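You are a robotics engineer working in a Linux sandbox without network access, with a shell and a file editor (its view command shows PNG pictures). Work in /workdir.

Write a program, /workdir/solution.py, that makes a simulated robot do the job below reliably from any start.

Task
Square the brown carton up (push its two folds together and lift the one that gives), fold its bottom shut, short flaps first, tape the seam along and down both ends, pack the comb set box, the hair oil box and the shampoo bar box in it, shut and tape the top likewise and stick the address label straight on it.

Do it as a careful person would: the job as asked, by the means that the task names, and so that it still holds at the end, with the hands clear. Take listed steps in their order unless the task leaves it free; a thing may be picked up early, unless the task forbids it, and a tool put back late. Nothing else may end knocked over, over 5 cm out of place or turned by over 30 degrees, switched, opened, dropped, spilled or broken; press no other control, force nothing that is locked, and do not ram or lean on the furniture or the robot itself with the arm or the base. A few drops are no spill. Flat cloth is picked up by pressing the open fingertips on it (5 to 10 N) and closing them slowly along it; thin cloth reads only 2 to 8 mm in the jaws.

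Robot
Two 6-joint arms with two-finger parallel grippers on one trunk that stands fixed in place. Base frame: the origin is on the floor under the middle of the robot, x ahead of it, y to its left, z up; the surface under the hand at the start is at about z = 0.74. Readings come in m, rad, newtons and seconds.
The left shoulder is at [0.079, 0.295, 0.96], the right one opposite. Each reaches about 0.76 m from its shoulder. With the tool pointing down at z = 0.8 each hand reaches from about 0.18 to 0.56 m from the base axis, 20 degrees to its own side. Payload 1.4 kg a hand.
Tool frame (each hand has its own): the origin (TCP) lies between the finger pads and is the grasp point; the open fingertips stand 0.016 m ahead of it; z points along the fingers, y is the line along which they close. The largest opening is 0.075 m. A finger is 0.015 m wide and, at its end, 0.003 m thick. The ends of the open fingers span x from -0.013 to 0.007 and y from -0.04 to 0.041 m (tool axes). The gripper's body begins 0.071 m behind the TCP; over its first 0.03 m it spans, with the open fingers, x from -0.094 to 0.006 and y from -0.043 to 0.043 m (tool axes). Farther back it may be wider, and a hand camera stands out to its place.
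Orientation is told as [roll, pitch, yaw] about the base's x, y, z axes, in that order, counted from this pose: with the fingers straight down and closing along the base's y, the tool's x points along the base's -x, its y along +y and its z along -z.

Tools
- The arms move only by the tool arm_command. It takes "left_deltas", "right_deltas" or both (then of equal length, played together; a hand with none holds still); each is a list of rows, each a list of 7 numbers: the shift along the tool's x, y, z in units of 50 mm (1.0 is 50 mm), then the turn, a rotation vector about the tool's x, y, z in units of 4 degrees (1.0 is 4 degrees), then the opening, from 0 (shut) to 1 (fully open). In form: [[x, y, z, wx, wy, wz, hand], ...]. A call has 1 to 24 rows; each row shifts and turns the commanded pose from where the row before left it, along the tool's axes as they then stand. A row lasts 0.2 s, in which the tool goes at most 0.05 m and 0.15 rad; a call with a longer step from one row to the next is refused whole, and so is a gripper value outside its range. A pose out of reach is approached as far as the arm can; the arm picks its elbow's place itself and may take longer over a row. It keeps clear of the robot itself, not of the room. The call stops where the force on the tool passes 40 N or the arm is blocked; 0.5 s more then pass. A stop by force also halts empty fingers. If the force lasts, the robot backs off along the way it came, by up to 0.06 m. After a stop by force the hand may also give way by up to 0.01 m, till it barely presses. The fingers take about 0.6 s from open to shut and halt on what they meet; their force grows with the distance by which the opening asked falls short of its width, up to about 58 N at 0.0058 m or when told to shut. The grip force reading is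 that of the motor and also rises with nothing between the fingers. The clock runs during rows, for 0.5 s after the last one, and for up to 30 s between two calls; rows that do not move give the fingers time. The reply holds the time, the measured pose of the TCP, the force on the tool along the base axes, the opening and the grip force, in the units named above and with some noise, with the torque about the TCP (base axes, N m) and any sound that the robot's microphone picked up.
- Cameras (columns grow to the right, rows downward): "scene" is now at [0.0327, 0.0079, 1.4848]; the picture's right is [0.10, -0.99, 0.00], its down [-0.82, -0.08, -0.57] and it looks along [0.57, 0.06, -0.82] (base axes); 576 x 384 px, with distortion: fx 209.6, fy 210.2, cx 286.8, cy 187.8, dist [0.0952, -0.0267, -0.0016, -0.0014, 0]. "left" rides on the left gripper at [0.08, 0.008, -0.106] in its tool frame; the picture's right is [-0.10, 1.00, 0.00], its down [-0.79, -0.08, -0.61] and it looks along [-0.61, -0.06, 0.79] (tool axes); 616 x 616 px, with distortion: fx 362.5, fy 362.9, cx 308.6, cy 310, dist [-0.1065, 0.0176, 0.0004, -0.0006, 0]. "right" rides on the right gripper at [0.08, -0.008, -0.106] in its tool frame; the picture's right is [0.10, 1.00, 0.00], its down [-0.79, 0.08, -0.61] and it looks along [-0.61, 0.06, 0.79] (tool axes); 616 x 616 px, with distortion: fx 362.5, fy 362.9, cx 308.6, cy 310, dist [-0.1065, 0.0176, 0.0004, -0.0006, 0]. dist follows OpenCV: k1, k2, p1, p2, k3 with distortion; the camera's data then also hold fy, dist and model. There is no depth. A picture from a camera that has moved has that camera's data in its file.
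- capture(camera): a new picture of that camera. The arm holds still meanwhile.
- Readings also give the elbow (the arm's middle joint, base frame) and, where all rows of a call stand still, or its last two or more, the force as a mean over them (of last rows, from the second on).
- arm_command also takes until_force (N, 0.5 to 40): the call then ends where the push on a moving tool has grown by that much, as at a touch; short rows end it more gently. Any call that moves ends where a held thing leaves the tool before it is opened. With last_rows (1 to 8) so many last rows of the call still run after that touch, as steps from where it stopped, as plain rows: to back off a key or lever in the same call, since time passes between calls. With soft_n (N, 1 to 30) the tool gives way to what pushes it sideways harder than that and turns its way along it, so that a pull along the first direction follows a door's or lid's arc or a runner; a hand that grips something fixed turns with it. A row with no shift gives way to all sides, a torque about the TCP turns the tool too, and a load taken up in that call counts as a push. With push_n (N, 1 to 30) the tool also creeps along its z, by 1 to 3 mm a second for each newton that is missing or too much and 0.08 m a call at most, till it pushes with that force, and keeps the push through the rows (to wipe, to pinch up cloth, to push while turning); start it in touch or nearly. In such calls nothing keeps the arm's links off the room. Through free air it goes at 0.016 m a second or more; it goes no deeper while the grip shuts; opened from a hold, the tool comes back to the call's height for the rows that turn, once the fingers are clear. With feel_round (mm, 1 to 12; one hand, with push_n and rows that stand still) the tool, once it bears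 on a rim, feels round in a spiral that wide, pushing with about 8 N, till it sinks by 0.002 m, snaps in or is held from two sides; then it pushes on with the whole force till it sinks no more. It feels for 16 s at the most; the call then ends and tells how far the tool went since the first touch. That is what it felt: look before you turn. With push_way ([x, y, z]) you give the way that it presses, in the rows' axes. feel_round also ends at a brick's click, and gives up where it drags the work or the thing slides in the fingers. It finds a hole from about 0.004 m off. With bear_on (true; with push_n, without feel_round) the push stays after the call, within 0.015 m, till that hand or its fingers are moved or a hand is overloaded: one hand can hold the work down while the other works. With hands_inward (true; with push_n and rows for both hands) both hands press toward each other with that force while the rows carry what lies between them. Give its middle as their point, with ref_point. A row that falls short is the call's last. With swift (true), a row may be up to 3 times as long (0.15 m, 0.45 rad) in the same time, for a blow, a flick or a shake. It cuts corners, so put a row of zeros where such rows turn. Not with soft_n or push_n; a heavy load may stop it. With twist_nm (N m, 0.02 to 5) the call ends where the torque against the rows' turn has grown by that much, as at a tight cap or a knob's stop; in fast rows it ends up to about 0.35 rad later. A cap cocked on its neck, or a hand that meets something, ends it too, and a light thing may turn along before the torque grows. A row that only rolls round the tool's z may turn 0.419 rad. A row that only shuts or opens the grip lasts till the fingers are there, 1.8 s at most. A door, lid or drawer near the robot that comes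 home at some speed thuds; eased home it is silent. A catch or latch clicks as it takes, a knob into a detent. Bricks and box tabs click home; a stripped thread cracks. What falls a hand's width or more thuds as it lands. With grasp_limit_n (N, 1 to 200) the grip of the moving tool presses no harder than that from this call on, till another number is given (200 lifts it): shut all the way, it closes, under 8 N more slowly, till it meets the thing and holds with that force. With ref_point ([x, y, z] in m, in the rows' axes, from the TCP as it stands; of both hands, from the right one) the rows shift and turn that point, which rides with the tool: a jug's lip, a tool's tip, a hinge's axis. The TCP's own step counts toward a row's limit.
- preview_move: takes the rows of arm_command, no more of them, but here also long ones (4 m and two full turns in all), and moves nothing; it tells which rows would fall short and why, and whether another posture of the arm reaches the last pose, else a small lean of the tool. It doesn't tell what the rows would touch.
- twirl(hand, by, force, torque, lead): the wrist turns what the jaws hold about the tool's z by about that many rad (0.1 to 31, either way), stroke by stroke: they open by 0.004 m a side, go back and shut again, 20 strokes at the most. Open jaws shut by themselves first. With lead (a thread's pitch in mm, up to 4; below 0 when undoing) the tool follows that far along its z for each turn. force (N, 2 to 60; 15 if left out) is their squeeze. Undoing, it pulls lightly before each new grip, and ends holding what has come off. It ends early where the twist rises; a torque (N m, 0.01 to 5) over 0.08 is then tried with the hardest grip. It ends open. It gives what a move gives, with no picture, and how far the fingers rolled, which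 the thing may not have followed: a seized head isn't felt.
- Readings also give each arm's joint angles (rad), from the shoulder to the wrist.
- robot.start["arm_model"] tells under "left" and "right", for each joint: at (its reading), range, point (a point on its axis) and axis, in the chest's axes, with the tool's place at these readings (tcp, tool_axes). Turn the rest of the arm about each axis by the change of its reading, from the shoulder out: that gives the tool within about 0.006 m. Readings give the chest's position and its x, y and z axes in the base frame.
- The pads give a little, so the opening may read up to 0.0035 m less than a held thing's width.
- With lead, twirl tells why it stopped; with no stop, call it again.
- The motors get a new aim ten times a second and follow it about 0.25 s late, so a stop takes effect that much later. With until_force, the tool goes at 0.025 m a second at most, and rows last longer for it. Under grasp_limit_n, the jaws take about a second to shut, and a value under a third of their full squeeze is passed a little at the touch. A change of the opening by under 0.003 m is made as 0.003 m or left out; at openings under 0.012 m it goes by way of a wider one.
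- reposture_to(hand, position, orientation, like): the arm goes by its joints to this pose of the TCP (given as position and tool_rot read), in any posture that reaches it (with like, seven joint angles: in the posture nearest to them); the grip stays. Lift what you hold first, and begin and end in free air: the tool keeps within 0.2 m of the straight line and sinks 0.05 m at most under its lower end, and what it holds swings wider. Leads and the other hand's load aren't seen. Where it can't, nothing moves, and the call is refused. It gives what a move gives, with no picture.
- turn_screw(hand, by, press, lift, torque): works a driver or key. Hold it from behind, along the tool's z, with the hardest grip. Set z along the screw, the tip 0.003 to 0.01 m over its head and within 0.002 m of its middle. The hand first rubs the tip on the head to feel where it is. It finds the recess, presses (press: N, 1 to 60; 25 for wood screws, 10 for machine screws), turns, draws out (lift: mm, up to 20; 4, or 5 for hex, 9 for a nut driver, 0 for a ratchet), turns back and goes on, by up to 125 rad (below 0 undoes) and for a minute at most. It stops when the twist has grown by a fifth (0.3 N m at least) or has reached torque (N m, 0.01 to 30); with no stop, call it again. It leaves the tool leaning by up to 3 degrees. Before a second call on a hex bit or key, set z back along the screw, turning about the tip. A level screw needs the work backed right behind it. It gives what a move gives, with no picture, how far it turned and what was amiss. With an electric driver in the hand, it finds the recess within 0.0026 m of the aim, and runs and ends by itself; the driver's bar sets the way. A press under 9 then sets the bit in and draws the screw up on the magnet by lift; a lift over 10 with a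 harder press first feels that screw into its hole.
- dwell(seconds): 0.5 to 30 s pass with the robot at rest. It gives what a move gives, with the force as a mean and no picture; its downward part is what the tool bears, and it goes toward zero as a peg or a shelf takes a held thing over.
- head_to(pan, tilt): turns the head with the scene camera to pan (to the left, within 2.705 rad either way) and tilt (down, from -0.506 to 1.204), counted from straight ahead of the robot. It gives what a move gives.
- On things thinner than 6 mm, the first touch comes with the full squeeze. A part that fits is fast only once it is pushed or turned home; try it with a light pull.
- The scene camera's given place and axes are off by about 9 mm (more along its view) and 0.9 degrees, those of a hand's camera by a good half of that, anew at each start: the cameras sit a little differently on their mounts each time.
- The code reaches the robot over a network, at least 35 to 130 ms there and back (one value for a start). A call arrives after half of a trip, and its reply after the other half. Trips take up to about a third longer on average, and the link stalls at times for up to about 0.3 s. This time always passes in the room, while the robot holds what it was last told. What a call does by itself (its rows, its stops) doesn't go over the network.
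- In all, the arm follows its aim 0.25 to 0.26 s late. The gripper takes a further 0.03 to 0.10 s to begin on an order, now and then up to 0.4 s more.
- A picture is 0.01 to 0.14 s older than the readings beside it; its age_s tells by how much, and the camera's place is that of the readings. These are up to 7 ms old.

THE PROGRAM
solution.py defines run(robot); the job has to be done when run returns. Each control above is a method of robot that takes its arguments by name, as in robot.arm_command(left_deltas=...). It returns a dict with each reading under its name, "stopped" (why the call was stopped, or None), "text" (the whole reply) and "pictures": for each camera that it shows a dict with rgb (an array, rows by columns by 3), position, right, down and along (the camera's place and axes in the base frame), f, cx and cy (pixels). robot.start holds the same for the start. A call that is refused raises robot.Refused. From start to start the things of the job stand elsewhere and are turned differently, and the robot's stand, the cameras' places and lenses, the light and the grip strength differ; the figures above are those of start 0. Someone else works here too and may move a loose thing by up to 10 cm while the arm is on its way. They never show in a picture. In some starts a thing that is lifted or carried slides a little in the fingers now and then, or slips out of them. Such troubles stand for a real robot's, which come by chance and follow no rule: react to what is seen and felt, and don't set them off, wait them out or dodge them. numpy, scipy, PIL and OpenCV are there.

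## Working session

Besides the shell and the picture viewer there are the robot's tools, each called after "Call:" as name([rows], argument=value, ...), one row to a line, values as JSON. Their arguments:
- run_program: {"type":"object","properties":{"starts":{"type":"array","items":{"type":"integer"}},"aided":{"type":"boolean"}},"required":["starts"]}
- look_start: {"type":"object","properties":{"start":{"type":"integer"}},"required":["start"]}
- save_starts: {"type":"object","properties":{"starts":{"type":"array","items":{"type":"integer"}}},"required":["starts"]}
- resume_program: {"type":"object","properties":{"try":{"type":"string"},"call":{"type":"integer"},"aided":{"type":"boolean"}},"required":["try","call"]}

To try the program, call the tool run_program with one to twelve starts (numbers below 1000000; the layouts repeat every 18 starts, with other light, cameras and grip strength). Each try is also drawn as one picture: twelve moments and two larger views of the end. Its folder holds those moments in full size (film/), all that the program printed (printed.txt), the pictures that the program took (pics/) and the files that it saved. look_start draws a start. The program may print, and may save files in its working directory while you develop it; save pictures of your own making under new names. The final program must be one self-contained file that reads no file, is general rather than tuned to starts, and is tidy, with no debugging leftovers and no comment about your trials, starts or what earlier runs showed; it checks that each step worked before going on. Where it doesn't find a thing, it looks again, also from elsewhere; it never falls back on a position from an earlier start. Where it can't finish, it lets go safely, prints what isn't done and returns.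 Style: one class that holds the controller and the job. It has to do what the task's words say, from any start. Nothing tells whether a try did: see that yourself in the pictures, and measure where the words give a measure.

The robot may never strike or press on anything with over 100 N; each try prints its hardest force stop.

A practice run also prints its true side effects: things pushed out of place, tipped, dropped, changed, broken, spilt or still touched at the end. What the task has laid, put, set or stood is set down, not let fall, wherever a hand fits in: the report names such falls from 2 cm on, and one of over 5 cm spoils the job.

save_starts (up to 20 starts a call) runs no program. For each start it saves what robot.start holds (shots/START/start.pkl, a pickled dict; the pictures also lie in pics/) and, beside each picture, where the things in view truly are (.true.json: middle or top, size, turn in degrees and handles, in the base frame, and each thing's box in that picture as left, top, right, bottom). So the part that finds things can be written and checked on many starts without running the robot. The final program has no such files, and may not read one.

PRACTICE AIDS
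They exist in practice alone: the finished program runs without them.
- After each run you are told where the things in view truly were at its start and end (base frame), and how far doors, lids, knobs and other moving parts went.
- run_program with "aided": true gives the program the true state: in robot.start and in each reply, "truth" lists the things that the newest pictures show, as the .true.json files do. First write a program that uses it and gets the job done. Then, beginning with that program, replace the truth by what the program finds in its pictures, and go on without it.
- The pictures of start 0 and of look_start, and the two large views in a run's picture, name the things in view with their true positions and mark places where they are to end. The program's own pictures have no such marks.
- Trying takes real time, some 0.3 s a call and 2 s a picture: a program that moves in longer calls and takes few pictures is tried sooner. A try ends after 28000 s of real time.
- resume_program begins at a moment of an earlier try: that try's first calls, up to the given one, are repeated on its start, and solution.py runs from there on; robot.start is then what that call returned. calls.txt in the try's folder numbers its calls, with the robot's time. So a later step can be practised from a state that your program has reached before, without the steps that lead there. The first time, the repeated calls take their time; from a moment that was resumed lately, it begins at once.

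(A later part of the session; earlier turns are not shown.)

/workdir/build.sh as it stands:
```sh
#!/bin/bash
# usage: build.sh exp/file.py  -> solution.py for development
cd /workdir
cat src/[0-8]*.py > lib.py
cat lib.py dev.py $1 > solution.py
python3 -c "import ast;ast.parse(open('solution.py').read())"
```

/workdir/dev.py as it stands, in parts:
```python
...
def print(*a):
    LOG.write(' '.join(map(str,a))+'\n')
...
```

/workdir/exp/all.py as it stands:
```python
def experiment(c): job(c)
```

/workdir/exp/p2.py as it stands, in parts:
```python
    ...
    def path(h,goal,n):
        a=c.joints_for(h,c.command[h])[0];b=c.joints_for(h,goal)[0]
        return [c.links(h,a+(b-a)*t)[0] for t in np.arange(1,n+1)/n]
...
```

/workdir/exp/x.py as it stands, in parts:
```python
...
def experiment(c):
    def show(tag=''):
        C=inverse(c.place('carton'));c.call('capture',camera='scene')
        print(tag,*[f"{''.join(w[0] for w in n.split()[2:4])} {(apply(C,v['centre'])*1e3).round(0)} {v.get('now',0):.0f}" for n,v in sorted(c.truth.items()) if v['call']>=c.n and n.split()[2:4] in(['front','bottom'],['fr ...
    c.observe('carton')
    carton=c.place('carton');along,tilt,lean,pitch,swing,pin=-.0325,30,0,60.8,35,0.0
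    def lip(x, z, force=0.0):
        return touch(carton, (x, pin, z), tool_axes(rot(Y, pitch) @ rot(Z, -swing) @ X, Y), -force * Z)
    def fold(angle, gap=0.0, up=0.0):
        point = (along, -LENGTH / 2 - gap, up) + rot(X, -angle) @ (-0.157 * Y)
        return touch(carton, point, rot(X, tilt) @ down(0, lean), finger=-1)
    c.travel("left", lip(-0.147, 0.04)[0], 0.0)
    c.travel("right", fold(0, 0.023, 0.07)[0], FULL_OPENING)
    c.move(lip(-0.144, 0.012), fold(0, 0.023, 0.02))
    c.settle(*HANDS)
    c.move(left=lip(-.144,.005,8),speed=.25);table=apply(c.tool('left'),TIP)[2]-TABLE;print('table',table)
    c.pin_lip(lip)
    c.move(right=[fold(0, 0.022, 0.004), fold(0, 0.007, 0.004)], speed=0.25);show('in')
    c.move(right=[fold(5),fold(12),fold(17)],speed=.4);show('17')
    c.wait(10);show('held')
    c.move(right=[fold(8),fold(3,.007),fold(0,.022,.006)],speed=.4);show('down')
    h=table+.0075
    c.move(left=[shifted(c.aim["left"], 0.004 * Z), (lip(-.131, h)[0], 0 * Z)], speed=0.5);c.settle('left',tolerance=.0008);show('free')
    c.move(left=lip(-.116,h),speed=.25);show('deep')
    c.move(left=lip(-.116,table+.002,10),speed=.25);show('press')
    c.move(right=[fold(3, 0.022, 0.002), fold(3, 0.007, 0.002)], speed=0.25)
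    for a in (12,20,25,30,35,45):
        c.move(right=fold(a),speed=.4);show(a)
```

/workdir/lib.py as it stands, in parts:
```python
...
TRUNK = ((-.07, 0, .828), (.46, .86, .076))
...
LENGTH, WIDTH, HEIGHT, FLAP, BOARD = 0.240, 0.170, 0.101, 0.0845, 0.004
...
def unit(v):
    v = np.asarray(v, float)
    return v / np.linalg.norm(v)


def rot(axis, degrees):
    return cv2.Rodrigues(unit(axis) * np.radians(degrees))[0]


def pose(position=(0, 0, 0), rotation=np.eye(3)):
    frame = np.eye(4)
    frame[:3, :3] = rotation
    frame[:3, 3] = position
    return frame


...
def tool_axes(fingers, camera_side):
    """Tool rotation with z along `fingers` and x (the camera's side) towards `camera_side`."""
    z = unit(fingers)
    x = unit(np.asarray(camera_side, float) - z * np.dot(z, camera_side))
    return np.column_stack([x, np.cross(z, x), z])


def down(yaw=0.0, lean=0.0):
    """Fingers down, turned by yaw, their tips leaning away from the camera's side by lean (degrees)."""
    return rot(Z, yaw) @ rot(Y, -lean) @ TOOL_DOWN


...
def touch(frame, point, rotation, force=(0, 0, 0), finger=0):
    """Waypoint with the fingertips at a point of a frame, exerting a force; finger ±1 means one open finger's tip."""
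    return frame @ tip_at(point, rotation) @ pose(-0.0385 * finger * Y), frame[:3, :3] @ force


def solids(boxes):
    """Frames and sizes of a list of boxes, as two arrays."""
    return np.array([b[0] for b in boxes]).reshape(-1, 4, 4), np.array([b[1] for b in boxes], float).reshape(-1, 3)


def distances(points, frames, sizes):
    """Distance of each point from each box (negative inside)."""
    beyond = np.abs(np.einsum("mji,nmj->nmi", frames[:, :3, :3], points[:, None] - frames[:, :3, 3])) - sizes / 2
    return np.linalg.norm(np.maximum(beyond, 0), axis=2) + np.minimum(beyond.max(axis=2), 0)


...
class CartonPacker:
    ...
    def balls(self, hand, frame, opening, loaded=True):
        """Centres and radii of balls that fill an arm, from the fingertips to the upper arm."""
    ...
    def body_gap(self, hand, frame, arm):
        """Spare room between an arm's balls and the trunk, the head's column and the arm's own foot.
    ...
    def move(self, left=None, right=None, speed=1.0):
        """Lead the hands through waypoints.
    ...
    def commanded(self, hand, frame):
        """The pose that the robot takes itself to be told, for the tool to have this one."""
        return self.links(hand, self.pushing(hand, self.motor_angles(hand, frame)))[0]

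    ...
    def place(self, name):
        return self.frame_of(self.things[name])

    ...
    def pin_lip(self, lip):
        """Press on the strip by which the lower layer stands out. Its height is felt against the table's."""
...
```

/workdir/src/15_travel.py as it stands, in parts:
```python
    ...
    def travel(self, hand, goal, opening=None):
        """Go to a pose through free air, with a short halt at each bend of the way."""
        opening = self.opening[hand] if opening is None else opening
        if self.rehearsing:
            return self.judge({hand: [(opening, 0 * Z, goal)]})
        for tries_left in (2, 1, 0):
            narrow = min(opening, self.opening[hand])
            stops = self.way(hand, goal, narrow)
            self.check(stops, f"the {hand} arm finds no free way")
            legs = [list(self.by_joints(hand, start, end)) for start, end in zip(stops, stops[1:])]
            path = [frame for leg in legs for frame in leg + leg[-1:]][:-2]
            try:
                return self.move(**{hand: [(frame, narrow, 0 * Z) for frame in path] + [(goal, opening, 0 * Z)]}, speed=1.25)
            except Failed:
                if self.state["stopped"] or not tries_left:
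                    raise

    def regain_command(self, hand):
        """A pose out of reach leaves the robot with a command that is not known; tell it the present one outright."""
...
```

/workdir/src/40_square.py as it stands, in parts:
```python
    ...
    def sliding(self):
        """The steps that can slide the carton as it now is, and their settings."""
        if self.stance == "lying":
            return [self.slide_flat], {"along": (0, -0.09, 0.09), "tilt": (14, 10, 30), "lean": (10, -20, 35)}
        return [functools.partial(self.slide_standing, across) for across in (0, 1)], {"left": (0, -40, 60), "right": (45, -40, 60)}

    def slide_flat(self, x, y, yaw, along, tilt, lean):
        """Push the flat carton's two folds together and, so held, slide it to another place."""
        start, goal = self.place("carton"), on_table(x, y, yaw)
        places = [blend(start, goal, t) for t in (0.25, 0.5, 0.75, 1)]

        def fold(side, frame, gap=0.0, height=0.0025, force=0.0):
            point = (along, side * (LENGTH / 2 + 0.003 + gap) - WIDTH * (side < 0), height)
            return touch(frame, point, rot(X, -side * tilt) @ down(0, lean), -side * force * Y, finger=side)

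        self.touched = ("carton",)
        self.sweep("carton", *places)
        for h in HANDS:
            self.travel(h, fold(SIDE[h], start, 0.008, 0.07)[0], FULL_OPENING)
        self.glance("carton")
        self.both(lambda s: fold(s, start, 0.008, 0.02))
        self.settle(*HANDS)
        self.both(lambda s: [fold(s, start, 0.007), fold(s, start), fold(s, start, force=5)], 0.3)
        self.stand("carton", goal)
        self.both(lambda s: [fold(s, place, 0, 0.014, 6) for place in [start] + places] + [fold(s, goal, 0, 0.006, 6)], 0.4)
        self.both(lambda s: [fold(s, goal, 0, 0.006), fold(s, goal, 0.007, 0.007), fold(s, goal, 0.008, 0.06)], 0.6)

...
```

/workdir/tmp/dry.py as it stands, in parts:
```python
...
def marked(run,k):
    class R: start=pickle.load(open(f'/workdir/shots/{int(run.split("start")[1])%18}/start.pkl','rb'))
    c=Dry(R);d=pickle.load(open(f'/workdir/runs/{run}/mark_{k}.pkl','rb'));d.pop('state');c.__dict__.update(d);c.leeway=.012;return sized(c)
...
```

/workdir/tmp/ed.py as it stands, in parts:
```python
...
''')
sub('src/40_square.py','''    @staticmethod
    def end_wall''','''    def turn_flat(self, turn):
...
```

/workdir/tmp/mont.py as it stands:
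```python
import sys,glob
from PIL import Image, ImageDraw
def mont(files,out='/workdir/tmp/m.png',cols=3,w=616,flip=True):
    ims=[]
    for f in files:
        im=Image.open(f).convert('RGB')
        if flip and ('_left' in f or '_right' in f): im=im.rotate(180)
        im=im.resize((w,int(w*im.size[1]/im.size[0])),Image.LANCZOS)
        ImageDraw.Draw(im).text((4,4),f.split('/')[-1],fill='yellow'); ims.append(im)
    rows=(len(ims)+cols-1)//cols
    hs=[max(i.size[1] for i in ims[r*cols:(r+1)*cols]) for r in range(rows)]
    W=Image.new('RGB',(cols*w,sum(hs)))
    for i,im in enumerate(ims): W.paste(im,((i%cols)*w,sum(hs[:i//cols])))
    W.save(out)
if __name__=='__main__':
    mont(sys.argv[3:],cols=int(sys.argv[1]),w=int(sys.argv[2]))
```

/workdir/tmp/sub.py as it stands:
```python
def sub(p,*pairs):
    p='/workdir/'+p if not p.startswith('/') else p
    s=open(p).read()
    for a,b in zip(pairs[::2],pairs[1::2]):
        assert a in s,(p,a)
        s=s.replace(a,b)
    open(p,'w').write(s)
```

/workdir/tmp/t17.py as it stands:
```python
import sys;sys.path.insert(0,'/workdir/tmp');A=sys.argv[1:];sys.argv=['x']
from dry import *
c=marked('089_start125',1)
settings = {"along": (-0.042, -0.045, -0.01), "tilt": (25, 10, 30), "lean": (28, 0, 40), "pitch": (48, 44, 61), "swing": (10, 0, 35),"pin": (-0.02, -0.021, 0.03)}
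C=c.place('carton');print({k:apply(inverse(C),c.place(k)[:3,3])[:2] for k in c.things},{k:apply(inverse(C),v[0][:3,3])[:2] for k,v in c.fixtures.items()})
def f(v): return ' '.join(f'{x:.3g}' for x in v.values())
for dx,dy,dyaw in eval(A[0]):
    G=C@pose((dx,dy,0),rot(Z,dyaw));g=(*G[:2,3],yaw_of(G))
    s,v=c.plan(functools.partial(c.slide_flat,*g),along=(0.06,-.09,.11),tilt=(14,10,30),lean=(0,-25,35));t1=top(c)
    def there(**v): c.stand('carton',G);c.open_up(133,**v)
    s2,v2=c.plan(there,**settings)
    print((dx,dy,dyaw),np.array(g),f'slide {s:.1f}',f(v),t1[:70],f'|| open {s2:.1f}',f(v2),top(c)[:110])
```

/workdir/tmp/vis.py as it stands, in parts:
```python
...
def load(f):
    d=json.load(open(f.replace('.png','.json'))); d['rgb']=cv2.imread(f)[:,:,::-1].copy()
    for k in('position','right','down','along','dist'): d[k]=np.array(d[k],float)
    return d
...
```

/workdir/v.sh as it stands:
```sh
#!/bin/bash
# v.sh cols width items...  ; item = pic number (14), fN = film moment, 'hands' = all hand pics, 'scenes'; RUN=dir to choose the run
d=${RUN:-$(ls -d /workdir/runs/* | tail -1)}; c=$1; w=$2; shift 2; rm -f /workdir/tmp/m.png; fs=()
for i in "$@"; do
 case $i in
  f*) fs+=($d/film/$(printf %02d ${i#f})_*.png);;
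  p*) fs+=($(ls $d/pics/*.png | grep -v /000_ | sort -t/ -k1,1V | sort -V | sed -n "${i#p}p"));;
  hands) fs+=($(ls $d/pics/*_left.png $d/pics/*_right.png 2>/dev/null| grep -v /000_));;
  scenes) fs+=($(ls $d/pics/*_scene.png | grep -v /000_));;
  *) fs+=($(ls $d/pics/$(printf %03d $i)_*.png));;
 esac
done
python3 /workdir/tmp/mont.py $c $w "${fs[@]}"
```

Call:
resume_program(try="089_start125", call=100, aided=true)

```text
start 125: the program ran to its end; ended at 185 s after 44 calls; force stops 0; side effects: post carton left bottom is still touched; picture: runs/095_start125/film.png
truly, at the start (base frame, m): brown carton middle [0.388, -0.263, 0.742], turned -122.0 degrees; comb set box middle [0.536, 0.074, 0.753], turned -146.0 degrees; brown carton inside top [0.351, -0.239, 0.828], turned -122.0 degrees; hair oil box middle [0.519, -0.074, 0.76], turned -131.0 degrees; shampoo bar box middle [0.552, -0.155, 0.756], turned -151.0 degrees; address label middle [0.675, -0.161, 0.815], turned -138.0 degrees; brown carton back wall middle [0.297, -0.407, 0.752], turned to 178.0 degrees (shut 90.0, open 0.0); brown carton back bottom flap middle [0.218, -0.356, 0.752], turned to 0.0 degrees (shut 90.0, open 0.0); brown carton back top flap middle [0.377, -0.457, 0.752], turned to 0.0 degrees (shut 90.0, open 0.0); brown carton left wall middle [0.407, -0.233, 0.749], turned to 2.0 degrees (shut 90.0, open 0.0); brown carton front bottom flap middle [0.309, -0.213, 0.742], turned to 0.0 degrees (shut 90.0, open 0.0); brown carton front top flap middle [0.468, -0.313, 0.742], turned to 0.0 degrees (shut 90.0, open 0.0); brown carton left bottom flap middle [0.331, -0.185, 0.749], turned to 0.0 degrees (shut 90.0, open 0.0); brown carton left top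 flap middle [0.483, -0.282, 0.749], turned to 0.0 degrees (shut 90.0, open 0.0); red tape gun middle [0.113, -0.566, 0.769], turned -34.0 degrees; carton leaflet middle [0.585, -0.616, 0.873], turned -152.0 degrees
truly, at the end (base frame, m): brown carton middle [0.403, -0.273, 0.742], turned -127.0 degrees; comb set box middle [0.536, 0.074, 0.753], turned -146.0 degrees; brown carton inside top [0.368, -0.246, 0.828], turned -127.0 degrees; hair oil box middle [0.519, -0.074, 0.76], turned -131.0 degrees; shampoo bar box middle [0.552, -0.155, 0.756], turned -151.0 degrees; address label middle [0.675, -0.161, 0.815], turned -138.0 degrees; brown carton front bottom flap middle [0.328, -0.216, 0.742], turned to -0.0 degrees (shut 90.0, open 0.0); brown carton left bottom flap middle [0.353, -0.191, 0.748], turned to 0.5 degrees (shut 90.0, open 0.0); brown carton right wall middle [0.28, -0.437, 0.745], turned to 2.0 degrees (shut 90.0, open 0.0); brown carton right bottom flap middle [0.208, -0.383, 0.745], turned to -0.0 degrees (shut 90.0, open 0.0); brown carton back wall middle [0.301, -0.409, 0.752], turned to 178.0 degrees (shut 90.0, open 0.0); brown carton back bottom flap middle [0.226, -0.352, 0.752], turned to 0.0 degrees (shut 90.0, open 0.0); brown carton right top flap middle [0.352, -0.491, 0.745], turned to -0.0 degrees (shut 90.0, open 0.0); brown carton left wall middle [0.424, -0.245, 0.749], turned to 2.0 degrees (shut 90.0, open 0.0); brown carton back top flap middle [0.376, -0.465, 0.752], turned to 0.0 degrees (shut 90.0, open 0.0); red tape gun middle [0.25, -0.679, 0.769], turned 39.0 degrees
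truly, parts that move: brown carton back wall turns from 90 (shut) to 0 (open) degrees: 178 at the start, 178 to 178 on the way, 178 at the end; brown carton back bottom flap turns from 90 (shut) to 0 (open) degrees: 0 at the start, 0 to 0 on the way, 0 at the end; brown carton back top flap turns from 90 (shut) to 0 (open) degrees: 0 at the start, 0 to 0 on the way, 0 at the end; brown carton left wall turns from 90 (shut) to 0 (open) degrees: 2 at the start, 2 to 2 on the way, 2 at the end; brown carton front bottom flap turns from 90 (shut) to 0 (open) degrees: 0 at the start, 0 to 0 on the way, -0 at the end; brown carton front top flap turns from 90 (shut) to 0 (open) degrees: 0 at the start, 0 to 0 on the way, 0 at the end; brown carton left bottom flap turns from 90 (shut) to 0 (open) degrees: 0 at the start, 0 to 0.5 on the way, 0.5 at the end; brown carton left top flap turns from 90 (shut) to 0 (open) degrees: 0 at the start, 0 to 0 on the way, 0 at the end
```

```bash
cd /workdir; cut -c1-190 runs/095*/log.txt | grep -v '^       \.'
```

```text
  SEE #106 p3 carton q [0.97] [ 0.386 -0.261] -32.2 [2. 0. 0. 0. 0.] TRUE W=2  off [-2.  2.] -0.2 tilt 0
   #107 STOP experiment+11 None ["left hand out of reach, approached as far as the arm can: row 17 (row 17: the arm would meet the robot's body; short by 0.01 m and 0.017 rad)"] {'left': 0.0
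table 0.014345945765518398
FAILED the lower layer is not under the finger
```

```bash
cd /workdir; cut -c1-170 runs/095*/log.txt; ls runs | tail -3
```

```text
  SEE #106 p3 carton q [0.97] [ 0.386 -0.261] -32.2 [2. 0. 0. 0. 0.] TRUE W=2  off [-2.  2.] -0.2 tilt 0
   #107 STOP experiment+11 None ["left hand out of reach, approached as far as the arm can: row 17 (row 17: the arm would meet the robot's body; short by 0.01 m and 0.017
       .#108 experiment+11 l miss [ 2. -2. -2.] F [-0. -0. -1.] w 0
       .#109 experiment+12 r miss [-2.  1. -1.] F [ 0.  0. -0.] w 75
       .#110 experiment+13 l miss [ 5. -5.  6.] F [ 0. -1. -2.] w 0 r miss [-3.  1.  0.] F [ 1.  1. -2.] w 75
       .#115 experiment+15 l miss [ 3. -5.  9.] F [  1.  -4. -13.] w 0
table 0.014345945765518398
       .#116 press+1 l miss [ 3. -4.  9.] F [  1.  -4. -13.] w 0
       .#117 pin_lip+9 l miss [ 1. -1. -6.] F [-2.  7.  7.] w 0
       .#122 pin_lip+11 l miss [ 2. -5.  4.] F [-0.  1. -0.] w 0
       .#123 press+1 l miss [ 2. -4.  6.] F [  1.  -4. -11.] w 0
       .#124 pin_lip+9 l miss [ 6. -8.  3.] F [-3.  6.  6.] w 0
       .#129 pin_lip+11 l miss [-1. -3. -1.] F [-0.  1.  1.] w 0
       .#130 press+1 l miss [-1.  1. -1.] F [  1.  -2. -10.] w 0
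       .#131 pin_lip+9 l miss [ 3. -1. -5.] F [-2.  4.  5.] w 0
       .#136 pin_lip+11 l miss [ 2. -6.  4.] F [-0.  0. -1.] w 0
       .#137 press+1 l miss [ 1. -5.  6.] F [  1.  -2. -10.] w 0
       .#138 pin_lip+9 l miss [ 2.  0. -7.] F [-2.  4.  5.] w 0
       .#143 pin_lip+11 l miss [ 1. -4.  1.] F [-1.  2.  1.] w 0
       .#144 press+1 l miss [ 1. -3.  6.] F [  1.  -4. -11.] w 0
FAILED the lower layer is not under the finger
093_start125
094_start121
095_start125
```

```bash
cd /workdir; timeout 550 python3 -u tmp/t17.py "[(0.03,0,0),(0.06,0,0),(0.06,-0.02,8),(0.04,0,12),(0.08,-0.02,0),(0.05,-0.03,15)]" 2>&1 | cut -c1-330
```

```text
{'carton': array([ 0., -0.]), 'gun': array([ 0.105, -0.428]), 'label': array([0.187, 0.242]), 'comb set box': array([-0.056,  0.367]), 'hair oil box': array([0.01 , 0.231]), 'shampoo bar box': array([0.081, 0.18 ])} {'feeder': array([0.212, 0.235]), 'table': array([ 0.74 , -0.625]), 'wall': array([-0.084,  0.612]), 'leaflet': ar
(0.03, 0, 0) [  0.411  -0.278 -32.402] slide 15.1 -0.09 25.2 9.96 right-body=14.8@slide_flat+16 left-reach=0.3@slide_flat+19 || open 3.4 -0.0142 21.9 4.09 53.2 29 0.00187 carton-feeder=1.5@open_up+41 carton-shampoo bar box=1.0@open_up+41 right-gun=0.4@open_up+30 right-body=0.3@ope
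(0.06, 0, 0) [  0.437  -0.294 -32.402] slide 24.1 -0.09 28.6 15.4 right-body=22.3@slide_flat+16 carton-gun=0.9@slide_flat+10 left-reach= || open 2.9 -0.0365 20.4 4.43 52 15.8 -0.0159 carton-feeder=1.5@open_up+41 carton-gun=0.9@there+0 right-gun=0.2@open_up+30
(0.06, -0.02, 8) [  0.426  -0.311 -24.402] slide 91.1 -0.09 28.1 10.7 carton-leaflet=67.4@slide_flat+17 right-body=16.1@slide_flat+16 right- || open 71.6 -0.0418 11.6 20.5 52 35 0.0143 carton-leaflet=67.4@there+0 carton-feeder=1.5@open_up+41 carton-gun=1.1@there+0 carton-shampoo bar box=1.0@ope
(0.04, 0, 12) [  0.42   -0.283 -20.402] slide 14.4 -0.09 20.7 6.16 right-body=10.7@slide_flat+16 carton-leaflet=2.8@slide_flat+10 left-re || open 4.9 -0.029 16.2 15.1 55.7 31.3 0.0127 carton-leaflet=2.8@there+0 carton-shampoo bar box=1.0@open_up+41 carton-feeder=0.5@open_up+41 carton-label=0.4
(0.08, -0.02, 0) [  0.443  -0.321 -32.402] slide 69.0 -0.09 27.1 21.4 carton-gun=33.9@slide_flat+10 right-body=32.4@slide_flat+16 carton-lea || open 37.5 -0.0199 12.5 20 51.4 12.6 -0.015 carton-gun=33.6@there+0 carton-leaflet=2.5@there+0 carton-feeder=0.7@open_up+41 right-gun=0.5@open_up+30
(0.05, -0.03, 15) [  0.412  -0.314 -17.402] slide 114.5 -0.09 19.1 10.9 carton-leaflet=93.6@slide_flat+17 right-body=15.8@slide_flat+16 right- || open 104.6 -0.0282 25.5 31.1 58.8 35 0.0226 carton-leaflet=93.6@there+0 right-gun=8.6@open_up+30 carton-gun=2.2@there+0
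```

```bash
cd /workdir; cat tmp/sub.py; python3 - <<'EOF'
import sys;sys.path.insert(0,'tmp')
from sub import sub
sub('src/40_square.py','''return [self.slide_flat], {"along": (0, -0.09, 0.09), "tilt": (14, 10, 30), "lean": (10, -20, 35)}''',
'''return [self.slide_flat], {"left": (0, -0.09, 0.09), "right": (0, -0.09, 0.09), "tilt": (14, 10, 30), "lean": (10, -20, 35)}''',
'def slide_flat(self, x, y, yaw, along, tilt, lean):','def slide_flat(self, x, y, yaw, left, right, tilt, lean):',
'''            point = (along, side * (LENGTH / 2 + 0.003 + gap) - WIDTH * (side < 0), height)
            return touch(frame, point, rot(X, -side * tilt) @ down(0, lean), -side * force * Y, finger=side)
''','''            point = (left if side > 0 else right, side * (LENGTH / 2 + 0.003 + gap) - WIDTH * (side < 0), height)
            return touch(frame, point, rot(X, -side * tilt) @ down(0, lean), -side * force * unit((left - right, LENGTH + WIDTH, 0)), finger=side)
''')
EOF
./build.sh exp/all.py; sed -i 's/along=(0.06,-.09,.11),tilt=(14,10,30),lean=(0,-25,35)/**c.sliding()[1]/' tmp/t17.py; timeout 550 python3 -u tmp/t17.py "[(0.04,0,0),(0.06,0,0),(0.045,0,6)]" 2>&1 | cut -c1-300 | tail -3
```

```text
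def sub(p,*pairs):
    p='/workdir/'+p if not p.startswith('/') else p
    s=open(p).read()
    for a,b in zip(pairs[::2],pairs[1::2]):
        assert a in s,(p,a)
        s=s.replace(a,b)
    open(p,'w').write(s)
(0.04, 0, 0) [  0.42   -0.283 -32.402] slide 0.6 -0.0589 0.0874 10 24 carton-gun=0.4@slide_flat+10 right-gun=0.2@slide_flat+19 || open 3.8 -0.02 28.6 8.33 54.4 20.7 -0.000962 carton-feeder=1.5@open_up+41 carton-shampoo bar box=1.0@open_up+41 right-gun=0.5@open_up+30 carton-gun=0.4@the
(0.06, 0, 0) [  0.437  -0.294 -32.402] slide 2.5 -0.0341 0.0878 10 35 right-gun=1.0@slide_flat+19 carton-gun=0.9@slide_flat+10 right-body=0. || open 2.9 -0.0365 20.4 4.43 52 15.8 -0.0159 carton-feeder=1.5@open_up+41 carton-gun=0.9@there+0 right-gun=0.2@open_up+30
(0.045, 0, 6) [  0.424  -0.286 -26.402] slide 2.8 -0.0809 0.0613 10 19.1 right-body=1.6@slide_flat+18 right-gun=0.7@slide_flat+19 carton-leafle || open 3.9 -0.0363 13.8 8.1 54 24 0.00213 carton-shampoo bar box=1.6@open_up+41 carton-feeder=1.5@open_up+41 carton-leaflet=0.3@there+0 carton-label=0.2
```

```bash
cd /workdir; ls runs/095_start125/film; RUN=runs/095_start125 ./v.sh 2 760 f6 f11; grep -n "" runs/095_start125/calls.txt | sed -n 107,112p | cut -c1-200
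```

```text
00_136s.png
01_136s.png
02_136s.png
03_141s.png
04_149s.png
05_157s.png
06_157s.png
07_166s.png
08_175s.png
09_185s.png
10_185s.png
11_185s.png
107:107 145.4 s arm_command
108:108 146.2 s arm_command
109:109 148.8 s arm_command
110:110 149.7 s arm_command
111:111 150.5 s arm_command
112:112 151.2 s arm_command
```

View /workdir/tmp/m.png

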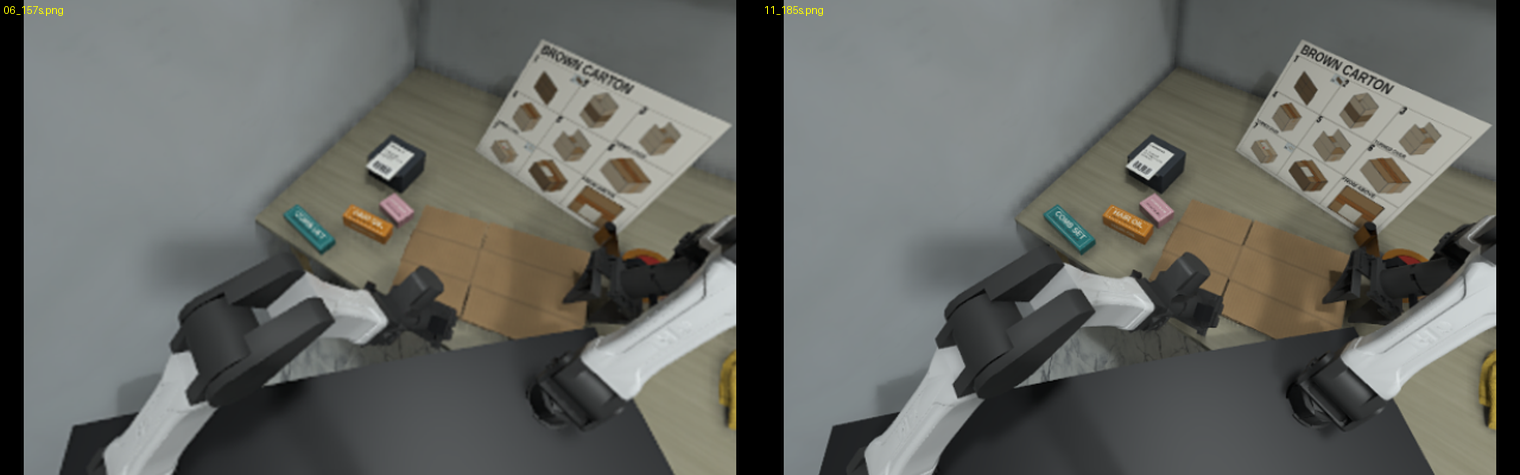

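```bash
cd /workdir; cat > tmp/t18.py <<'EOF'
import sys;sys.path.insert(0,'/workdir/tmp');sys.argv=['x']
from dry import *
for run,call,(pitch,swing,pin) in (('089_start125',106,(60.8,35,0)),('089_start125',106,(60.8,35,.006)),('089_start125',106,(60.3,34.5,.0096)),('089_start121',122,(61,34.2,.0248)),('089_start118',119,(61,4.6,-.0096))):
    c=marked(run,1);c.__dict__.update(pickle.load(open(f'/workdir/runs/{run}/obs_{call}.pkl','rb'))[0])
    C=c.place('carton');c.opening['left']=0;print(run,c.errors['left'][:9].round(3))
    for x,z,f in((-.147,.04,0),(-.144,.012,0),(-.131,.005,8)):
        F,c.push['left']=touch(C,(x,pin,z),tool_axes(rot(Y,pitch)@rot(Z,-swing)@X,Y),-f*Z)
        out=[]
        for G in(F,c.commanded('left',F)):
            cen,r=c.balls('left',G,0);g=distances(cen,*solids([(pose(TRUNK[0]),TRUNK[1])]))[:,0]-r;i=g.argmin();out+=[i,round(g[i]*1e3),cen[i].round(3)]
        print('  ',x,z,f,*out,round(c.body_gap('left',F,c.balls('left',F,0))*1e3))
EOF
python3 tmp/t18.py; grep -h "would meet the robot" runs/08[89]*/log.txt | sed 's/.*STOP //' | cut -c1-175 | awk '{print $1,$3,$(NF-8),$(NF-7),$(NF-6)}' | sort | uniq -c | sort -rn | head -30
```

```text
089_start125 [ 0.013 -0.005  0.011 -0.028  0.039  0.058 -0.004  0.004  0.009]
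   -0.147 0.04 0 15 21 [ 0.197 -0.166  0.867] 15 26 [ 0.202 -0.167  0.859] 18
   -0.144 0.012 0 16 22 [ 0.22  -0.133  0.868] 15 29 [ 0.205 -0.169  0.831] 17
   -0.131 0.005 8 16 33 [ 0.231 -0.14   0.861] 15 27 [ 0.202 -0.144  0.779] 17
089_start125 [ 0.013 -0.005  0.011 -0.028  0.039  0.058 -0.004  0.004  0.009]
   -0.147 0.04 0 15 24 [ 0.2   -0.161  0.867] 15 29 [ 0.205 -0.162  0.859] 21
   -0.144 0.012 0 16 25 [ 0.223 -0.128  0.868] 15 32 [ 0.208 -0.164  0.831] 20
   -0.131 0.005 8 16 36 [ 0.234 -0.135  0.861] 15 30 [ 0.205 -0.14   0.779] 19
089_start125 [ 0.013 -0.005  0.011 -0.028  0.039  0.058 -0.004  0.004  0.009]
   -0.147 0.04 0 15 25 [ 0.201 -0.158  0.866] 15 30 [ 0.206 -0.16   0.858] 21
   -0.144 0.012 0 16 26 [ 0.224 -0.126  0.867] 15 33 [ 0.209 -0.161  0.83 ] 21
   -0.131 0.005 8 16 37 [ 0.235 -0.132  0.86 ] 15 30 [ 0.205 -0.137  0.779] 20
089_start121 [-0.01  -0.004  0.011  0.053 -0.024 -0.011  0.011  0.003  0.002]
   -0.147 0.04 0 16 37 [0.228 0.079 0.896] 16 34 [0.223 0.068 0.901] 22
   -0.144 0.012 0 16 33 [0.231 0.077 0.868] 16 28 [0.226 0.067 0.873] 16
   -0.131 0.005 8 16 45 [0.243 0.072 0.861] 16 24 [0.222 0.08  0.842] 12
089_start118 [ 0.     0.001  0.012  0.035 -0.014  0.044  0.01   0.004  0.004]
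   -0.147 0.04 0 16 44 [ 0.239 -0.094  0.889] 16 39 [ 0.232 -0.106  0.892] 27
   -0.144 0.012 0 18 38 [ 0.233 -0.075  0.878] 18 32 [ 0.226 -0.086  0.88 ] 20
   -0.131 0.005 8 19 44 [ 0.224 -0.071  0.91 ] 19 24 [ 0.213 -0.071  0.891] 12
      2 Trouble trying (row 5: the
      1 open_up+23 ["left short by 0.005
      1 open_up+23 ["left short by 0.003
      1 draw_box+8 ["left short by 0.009
      1 draw_box+8 ["left short by 0.006
      1 draw_box+8 ["left short by 0.003
      1 draw_box+11 ["left short by 0.011
      1 draw_box+11 ["left short by 0.008
```

```bash
cd /workdir; for r in 089_start125 089_start143 090* 091* 092*; do echo == $r; grep -h "DO.*open_up\|STOP\|TRUE W\|press+1" runs/$r/log.txt | grep -v glance | head -7 | cut -c1-140; done
```

```text
== 089_start125
  SEE #106 p45 carton q [0.97] [ 0.387 -0.261] -32.1 [2. 0. 0. 0. 0.] TRUE W=2  off [-1.  2.] -0.1 tilt 0
 DO #106 open_up(133,) 1.31 along=0.0225 tilt=20.4 lean=5 pitch=60.3 swing=34.5 pin=0.00964 carton-shampoo bar box=0.8@open_up+40 carton-fee
       .#118 press+1 l miss [1. 0. 7.] F [  2.  -6. -15.] w 0
       .#125 press+1 l miss [-0.  1. 10.] F [  3.  -7. -16.] w 0
  SEE #150 p57 carton q [0.12, 0.52, 0.0, 0.56, 0.0, 0.54, 0.14, 0.49, 0.1, 0.49, 0.06, 0.47, 0.14, 0.43, 0.11, 0.54, 0.14, 0.48] [ 0.43  -0
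  SEE #160 p60 carton q [0.61, 0.56, 0.29] [ 0.427 -0.234] -27.6 [2. 0. 0. 0. 0.] TRUE W=4 bb=-1 ft=1 rb=1 off [5. 1.] -0.6 tilt 6
  SEE #169 p63 carton q [0.61, 0.61, 0.42] [ 0.426 -0.234] -27.5 [2. 0. 0. 0. 0.] TRUE W=4 bb=-1 ft=1 rb=1 off [4. 1.] -0.5 tilt 6
== 089_start143
   #78 STOP grip_gun+14 stopped in row 3 (right hand): the force on the tool passed its limit at 40 N (the readings are from after the stop)
  SEE #128 p51 carton q [0.97] [ 0.386 -0.263] -32.0 [2. 0. 0. 0. 0.] TRUE W=2  off [-2.  0.] -0.0 tilt 0
 DO #128 open_up(133,) 1.47 along=0.05 tilt=10 lean=14.8 pitch=61 swing=35 pin=0.007 carton-shampoo bar box=0.8@open_up+40 right-gun=0.4@ope
   #129 STOP open_up+23 None ["left hand out of reach, approached as far as the arm can: row 17 (row 17: the arm would meet the robot's body
       .#141 press+1 l miss [ 1. -1.  6.] F [  1.  -4. -13.] w 0
       .#148 press+1 l miss [ 0. -4.  9.] F [  2.  -5. -13.] w 0
  SEE #162 p57 carton q [0.12, 0.57, 0.0, 0.56, 0.0, 0.56] [ 0.427 -0.246] -26.4 [2. 0. 0. 0. 0.] TRUE W=4 rb=1 off [5. 1.] -1.4 tilt 6
== 090*
  SEE #106 p3 carton q [0.98] [ 0.386 -0.261] -32.1 [2. 0. 0. 0. 0.] TRUE W=2  off [-2.  2.] -0.1 tilt 0
 DO #106 open_up(133,) 1.20 along=0.0373 tilt=14.4 lean=7.69 pitch=60.4 swing=34.8 pin=0.00904 carton-shampoo bar box=0.8@open_up+40 carton-
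       .#118 press+1 l miss [-1.  1.  7.] F [  2.  -7. -16.] w 0
       .#124 press+1 l miss [-0.  2.  9.] F [  3.  -8. -17.] w 0
== 091*
  SEE #106 p3 carton q [0.97] [ 0.387 -0.261] -32.2 [2. 0. 0. 0. 0.] TRUE W=2  off [-1.  2.] -0.2 tilt 0
 DO #106 open_up(133,) 1.37 along=0.0244 tilt=19.9 lean=5.44 pitch=60.4 swing=35 pin=0.00687 carton-shampoo bar box=0.8@open_up+40 carton-fe
   #107 STOP open_up+23 None ["left hand out of reach, approached as far as the arm can: row 18 (row 18: the arm would meet the robot's body
       .#119 press+1 l miss [ 1. -2.  7.] F [  1.  -4. -13.] w 0
       .#126 press+1 l miss [-2. -1.  2.] F [  1.  -2. -10.] w 0
== 092*
  SEE #106 p3 carton q [0.98] [ 0.386 -0.261] -32.1 [2. 0. 0. 0. 0.] TRUE W=2  off [-2.  2.] -0.1 tilt 0
 DO #106 open_up(133,) 1.64 along=-0.0334 tilt=30 lean=0 pitch=60.1 swing=35 pin=0.00672 carton-shampoo bar box=0.8@open_up+41 right-body=0.
   #107 STOP open_up+24 None ["left hand out of reach, approached as far as the arm can: row 18 (row 18: the arm would meet the robot's body
       .#119 press+1 l miss [ 1. -2.  7.] F [  1.  -3. -12.] w 0
       .#126 press+1 l miss [-1. -1.  1.] F [ 1. -2. -9.] w 0
```

```bash
cd /workdir; python3 - <<'EOF'
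import sys;sys.path.insert(0,'tmp')
from sub import sub
sub('src/15_travel.py','''                return self.move(**{hand: [(frame, narrow, 0 * Z) for frame in path] + [(goal, opening, 0 * Z)]}, speed=1.25)
''','''                self.move(**{hand: [(frame, narrow, 0 * Z) for frame in path] + [(goal, opening, 0 * Z)]}, speed=1.25)
                return self.regain_command(hand) if hand in self.astray else None
''')
EOF
./build.sh exp/x.py
```

```text
(no output)
```

Call:
resume_program(try="089_start125", call=100, aided=true)

```text
start 125: the program ran to its end; ended at 189 s after 50 calls; force stops 0; side effects: none; picture: runs/096_start125/film.png
truly, at the start (base frame, m): brown carton middle [0.388, -0.263, 0.742], turned -122.0 degrees; comb set box middle [0.536, 0.074, 0.753], turned -146.0 degrees; brown carton inside top [0.351, -0.239, 0.828], turned -122.0 degrees; hair oil box middle [0.519, -0.074, 0.76], turned -131.0 degrees; shampoo bar box middle [0.552, -0.155, 0.756], turned -151.0 degrees; address label middle [0.675, -0.161, 0.815], turned -138.0 degrees; brown carton back wall middle [0.297, -0.407, 0.752], turned to 178.0 degrees (shut 90.0, open 0.0); brown carton back bottom flap middle [0.218, -0.356, 0.752], turned to 0.0 degrees (shut 90.0, open 0.0); brown carton back top flap middle [0.377, -0.457, 0.752], turned to 0.0 degrees (shut 90.0, open 0.0); brown carton left wall middle [0.407, -0.233, 0.749], turned to 2.0 degrees (shut 90.0, open 0.0); brown carton front bottom flap middle [0.309, -0.213, 0.742], turned to 0.0 degrees (shut 90.0, open 0.0); brown carton front top flap middle [0.468, -0.313, 0.742], turned to 0.0 degrees (shut 90.0, open 0.0); brown carton left bottom flap middle [0.331, -0.185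, 0.749], turned to 0.0 degrees (shut 90.0, open 0.0); brown carton left top flap middle [0.483, -0.282, 0.749], turned to 0.0 degrees (shut 90.0, open 0.0); red tape gun middle [0.113, -0.566, 0.769], turned -34.0 degrees; carton leaflet middle [0.585, -0.616, 0.873], turned -152.0 degrees
truly, at the end (base frame, m): brown carton middle [0.428, -0.256, 0.761], turned -120.0 degrees; comb set box middle [0.536, 0.074, 0.753], turned -146.0 degrees; brown carton inside top [0.383, -0.24, 0.847], turned -120.0 degrees; hair oil box middle [0.519, -0.074, 0.76], turned -131.0 degrees; shampoo bar box middle [0.552, -0.155, 0.756], turned -151.0 degrees; address label middle [0.675, -0.161, 0.815], turned -138.0 degrees; brown carton front bottom flap middle [0.347, -0.208, 0.76], turned to 0.2 degrees (shut 90.0, open 0.0); brown carton left bottom flap middle [0.367, -0.181, 0.774], turned to 0.2 degrees (shut 90.0, open 0.0); brown carton back bottom flap middle [0.261, -0.355, 0.758], turned to -0.6 degrees (shut 90.0, open 0.0); brown carton right bottom flap middle [0.247, -0.386, 0.745], turned to 1.0 degrees (shut 90.0, open 0.0); brown carton back wall middle [0.342, -0.402, 0.759], turned to 175.8 degrees (shut 90.0, open 0.0); brown carton left wall middle [0.445, -0.226, 0.775], turned to 4.2 degrees (shut 90.0, open 0.0); brown carton back top flap middle [0.423, -0.45, 0.761], turned to -0.2 degrees (shut 90.0, open 0.0); brown carton front top flap middle [0.509, -0.303, 0.763], turned to 0.1 degrees (shut 90.0, open 0.0); brown carton left top flap middle [0.523, -0.272, 0.777], turned to 0.2 degrees (shut 90.0, open 0.0); red tape gun middle [0.25, -0.679, 0.769], turned 39.0 degrees
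truly, parts that move: brown carton back wall turns from 90 (shut) to 0 (open) degrees: 178 at the start, 162.9 to 178 on the way, 175.8 at the end; brown carton back bottom flap turns from 90 (shut) to 0 (open) degrees: 0 at the start, -0.6 to 1.9 on the way, -0.6 at the end; brown carton back top flap turns from 90 (shut) to 0 (open) degrees: 0 at the start, -0.2 to 0 on the way, -0.2 at the end; brown carton left wall turns from 90 (shut) to 0 (open) degrees: 2 at the start, 2 to 17.1 on the way, 4.2 at the end; brown carton front bottom flap turns from 90 (shut) to 0 (open) degrees: 0 at the start, -0.2 to 0.5 on the way, 0.2 at the end; brown carton front top flap turns from 90 (shut) to 0 (open) degrees: 0 at the start, 0 to 0.1 on the way, 0.1 at the end; brown carton left bottom flap turns from 90 (shut) to 0 (open) degrees: 0 at the start, 0 to 0.3 on the way, 0.2 at the end; brown carton left top flap turns from 90 (shut) to 0 (open) degrees: 0 at the start, 0 to 0.2 on the way, 0.2 at the end
```

```bash
cd /workdir; cut -c1-190 runs/096*/log.txt | grep -v '^       \..*experiment+[23]'
```

```text
  SEE #106 p3 carton q [0.98] [ 0.386 -0.261] -32.1 [2. 0. 0. 0. 0.] TRUE W=2  off [-2.  2.] -0.1 tilt 0
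   #107 STOP experiment+11 None ["left hand out of reach, approached as far as the arm can: row 17 (row 17: the arm would meet the robot's body; short by 0.01 m and 0.017 rad)"] {'left': 0.0
       .#108 experiment+11 l miss [ 1.  0. -3.] F [-0. -0. -1.] w 0
   #109 REGAIN left
       .#110 experiment+12 r miss [-2.  1. -1.] F [ 1.  1. -2.] w 75
       .#111 experiment+13 l miss [ 2. -0.  3.] F [ 1. -3. -3.] w 0 r miss [-2.  2.  0.] F [ 0.  1. -2.] w 75
       .#116 experiment+15 l miss [0. 0. 7.] F [  2.  -6. -15.] w 0
table 0.012072965304929517
       .#117 press+1 l miss [0. 0. 7.] F [  2.  -7. -15.] w 0
       .#118 pin_lip+9 l miss [ 0.  1. -3.] F [-1.  3.  3.] w 0
       .#121 pin_lip+11 l miss [-1. -1.  2.] F [ 0. -1. -2.] w 0
       .#122 press+1 l miss [-3.  2.  1.] F [  2.  -4. -12.] w 0
       .#123 experiment+17 r miss [-3. -5.  2.] F [ 2.  2. -3.] w 75
in bw [   4. -172.   12.] 178 fb [-85.   1.   2.] -0 ft [103.  -5.   2.] 0 lw [10. 32.  9.] 2 | tip [-134.    1.   15.] [ -32. -291.    7.] [ 0.629  2.758 -3.   ] [  3.822  -2.322 -12.   ]
       .#125 experiment+18 r miss [  0. -14.  -6.] F [1. 2. 2.] w 75
17 bw [   9. -164.   47.] 166 fb [-83.   1.   2.] -0 ft [105.  -0.   2.] 0 lw [12. 39. 26.] 14 | tip [-133.    1.   15.] [ -24. -283.   42.] [-0.218  2.225  2.   ] [  2.443  -2.008 -11.   ]
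held bw [   9. -164.   47.] 166 fb [-83.   1.   2.] -0 ft [105.  -0.   3.] 0 lw [12. 39. 27.] 14 | tip [-132.    1.   15.] [ -23. -283.   42.] [-0.218  2.225  2.   ] [  2.443  -2.008 -11.   
down bw [  10. -169.   12.] 178 fb [-82.   2.   2.] -0 ft [106.   0.   2.] 0 lw [12. 36.  9.] 2 | tip [-132.    1.   15.] [ -33. -300.    7.] [0. 0. 0.] [  2.443  -2.008 -11.   ]
free bw [  10. -169.   12.] 178 fb [-82.   2.   2.] -0 ft [106.   0.   2.] 0 lw [12. 36.  9.] 2 | tip [-130.   -0.   19.] [ -33. -300.    7.] [0. 0. 0.] [-2.443  2.008  3.   ]
deep bw [  16. -172.   12.] 178 fb [-69.   3.   2.] 0 ft [119.  -7.   2.] 0 lw [26. 33.  9.] 2 | tip [-116.   -1.   21.] [ -33. -300.    7.] [0. 0. 0.] [ 0.532 -0.847 -1.   ]
press bw [  16. -172.   12.] 178 fb [-69.   3.   2.] -0 ft [119.  -7.   2.] 0 lw [26. 33.  9.] 2 | tip [-119.    2.   14.] [ -33. -300.    7.] [0. 0. 0.] [  2.975  -2.855 -13.   ]
12 bw [  21. -167.   31.] 171 fb [-68.   4.   2.] -0 ft [119.  -3.   2.] 0 lw [28. 36. 18.] 9 | tip [-117.    2.   14.] [ -28. -287.   29.] [0.097 3.604 0.   ] [  2.443  -2.008 -13.   ]
20 bw [  21. -162.   53.] 164 fb [-68.   4.   2.] -0 ft [120.  -2.   2.] 0 lw [28. 40. 29.] 16 | tip [-117.    2.   14.] [ -26. -282.   50.] [0.097 3.604 1.   ] [  2.443  -2.008 -13.   ]
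25 bw [  19. -159.   70.] 163 fb [-66.   5.   6.] 0 ft [121.   3.  27.] 0 lw [25. 43. 45.] 17 | tip [-116.    3.   14.] [ -25. -279.   63.] [0.097 3.604 0.   ] [  2.443  -2.008 -12.   ]
30 bw [  16. -155.   85.] 163 fb [-64.   6.  11.] 0 ft [118.   8.  55.] 0 lw [19. 45. 61.] 17 | tip [-115.    3.   14.] [ -25. -276.   73.] [0.097 3.604 2.   ] [  1.064  -1.693 -12.   ]
35 bw [  35. -145.   22.] 174 fb [-65.  22.  18.] -0 ft [123.  29.  22.] 0 lw [27. 60. 37.] 6 | tip [-116.    4.   11.] [ -25. -259.   87.] [-0.218  2.225  2.   ] [  1.064  -1.693 -11.   ]
45 bw [  37. -143.   19.] 176 fb [-62.  24.  20.] 0 ft [126.  30.  23.] 0 lw [31. 61. 35.] 4 | tip [-116.    4.   11.] [ -32. -232.  112.] [0.315 1.379 0.   ] [  1.064  -1.693 -11.   ]
```

```bash
cd /workdir; python3 - <<'EOF'
s=open('exp/x.py').read()
a=s.index("    c.move(left=lip(-.144,.005,8)")
s=s[:a]+'''    c.pin_lip(lip)
    c.move(left=-11*Z)
    c.move(right=[fold(0, 0.022, 0.004), fold(0, 0.007, 0.004)], speed=0.25);show('in')
    way=carton[:3,:3]@unit((-.133-along,.29+pin,0))
    for a,f in ((5,0),(12,2),(17,4),(21,4),(25,4),(30,4),(35,3),(45,2),(60,0)):
        c.move(right=(fold(a)[0],f*way),speed=.4);show(a)
'''
open('exp/x.py','w').write(s)
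EOF
./build.sh exp/x.py
```

```text
(no output)
```

Call:
resume_program(try="089_start125", call=100, aided=true)

```text
start 125: the program ran to its end; ended at 174 s after 44 calls; force stops 0; side effects: none; picture: runs/097_start125/film.png
truly, at the start (base frame, m): brown carton middle [0.388, -0.263, 0.742], turned -122.0 degrees; comb set box middle [0.536, 0.074, 0.753], turned -146.0 degrees; brown carton inside top [0.351, -0.239, 0.828], turned -122.0 degrees; hair oil box middle [0.519, -0.074, 0.76], turned -131.0 degrees; shampoo bar box middle [0.552, -0.155, 0.756], turned -151.0 degrees; address label middle [0.675, -0.161, 0.815], turned -138.0 degrees; brown carton back wall middle [0.297, -0.407, 0.752], turned to 178.0 degrees (shut 90.0, open 0.0); brown carton back bottom flap middle [0.218, -0.356, 0.752], turned to 0.0 degrees (shut 90.0, open 0.0); brown carton back top flap middle [0.377, -0.457, 0.752], turned to 0.0 degrees (shut 90.0, open 0.0); brown carton left wall middle [0.407, -0.233, 0.749], turned to 2.0 degrees (shut 90.0, open 0.0); brown carton front bottom flap middle [0.309, -0.213, 0.742], turned to 0.0 degrees (shut 90.0, open 0.0); brown carton front top flap middle [0.468, -0.313, 0.742], turned to 0.0 degrees (shut 90.0, open 0.0); brown carton left bottom flap middle [0.331, -0.185, 0.749], turned to 0.0 degrees (shut 90.0, open 0.0); brown carton left top flap middle [0.483, -0.282, 0.749], turned to 0.0 degrees (shut 90.0, open 0.0); red tape gun middle [0.113, -0.566, 0.769], turned -34.0 degrees; carton leaflet middle [0.585, -0.616, 0.873], turned -152.0 degrees
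truly, at the end (base frame, m): brown carton middle [0.416, -0.235, 0.762], turned -122.0 degrees; comb set box middle [0.536, 0.074, 0.753], turned -146.0 degrees; brown carton inside top [0.372, -0.219, 0.847], turned -122.0 degrees; hair oil box middle [0.519, -0.074, 0.76], turned -131.0 degrees; shampoo bar box middle [0.552, -0.155, 0.756], turned -151.0 degrees; address label middle [0.675, -0.161, 0.815], turned -138.0 degrees; brown carton front bottom flap middle [0.337, -0.186, 0.76], turned to 0.5 degrees (shut 90.0, open 0.0); brown carton left bottom flap middle [0.358, -0.159, 0.774], turned to -0.1 degrees (shut 90.0, open 0.0); brown carton back bottom flap middle [0.247, -0.331, 0.759], turned to -0.6 degrees (shut 90.0, open 0.0); brown carton left wall middle [0.434, -0.206, 0.776], turned to 4.5 degrees (shut 90.0, open 0.0); brown carton back wall middle [0.327, -0.38, 0.76], turned to 175.5 degrees (shut 90.0, open 0.0); brown carton right bottom flap middle [0.233, -0.362, 0.744], turned to 1.0 degrees (shut 90.0, open 0.0); brown carton back top flap middle [0.407, -0.429, 0.762], turned to -0.0 degrees (shut 90.0, open 0.0); brown carton front top flap middle [0.496, -0.284, 0.764], turned to 0.6 degrees (shut 90.0, open 0.0); brown carton left top flap middle [0.511, -0.253, 0.778], turned to -0.1 degrees (shut 90.0, open 0.0); red tape gun middle [0.25, -0.679, 0.769], turned 39.0 degrees
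truly, parts that move: brown carton back wall turns from 90 (shut) to 0 (open) degrees: 178 at the start, 163 to 178 on the way, 175.5 at the end; brown carton back bottom flap turns from 90 (shut) to 0 (open) degrees: 0 at the start, -0.7 to 1.4 on the way, -0.6 at the end; brown carton back top flap turns from 90 (shut) to 0 (open) degrees: 0 at the start, -0.3 to 0 on the way, -0 at the end; brown carton left wall turns from 90 (shut) to 0 (open) degrees: 2 at the start, 2 to 17 on the way, 4.5 at the end; brown carton front bottom flap turns from 90 (shut) to 0 (open) degrees: 0 at the start, 0 to 1 on the way, 0.5 at the end; brown carton front top flap turns from 90 (shut) to 0 (open) degrees: 0 at the start, 0 to 0.6 on the way, 0.6 at the end; brown carton left bottom flap turns from 90 (shut) to 0 (open) degrees: 0 at the start, -0.1 to 0.1 on the way, -0.1 at the end; brown carton left top flap turns from 90 (shut) to 0 (open) degrees: 0 at the start, -0.1 to 0 on the way, -0.1 at the end
```

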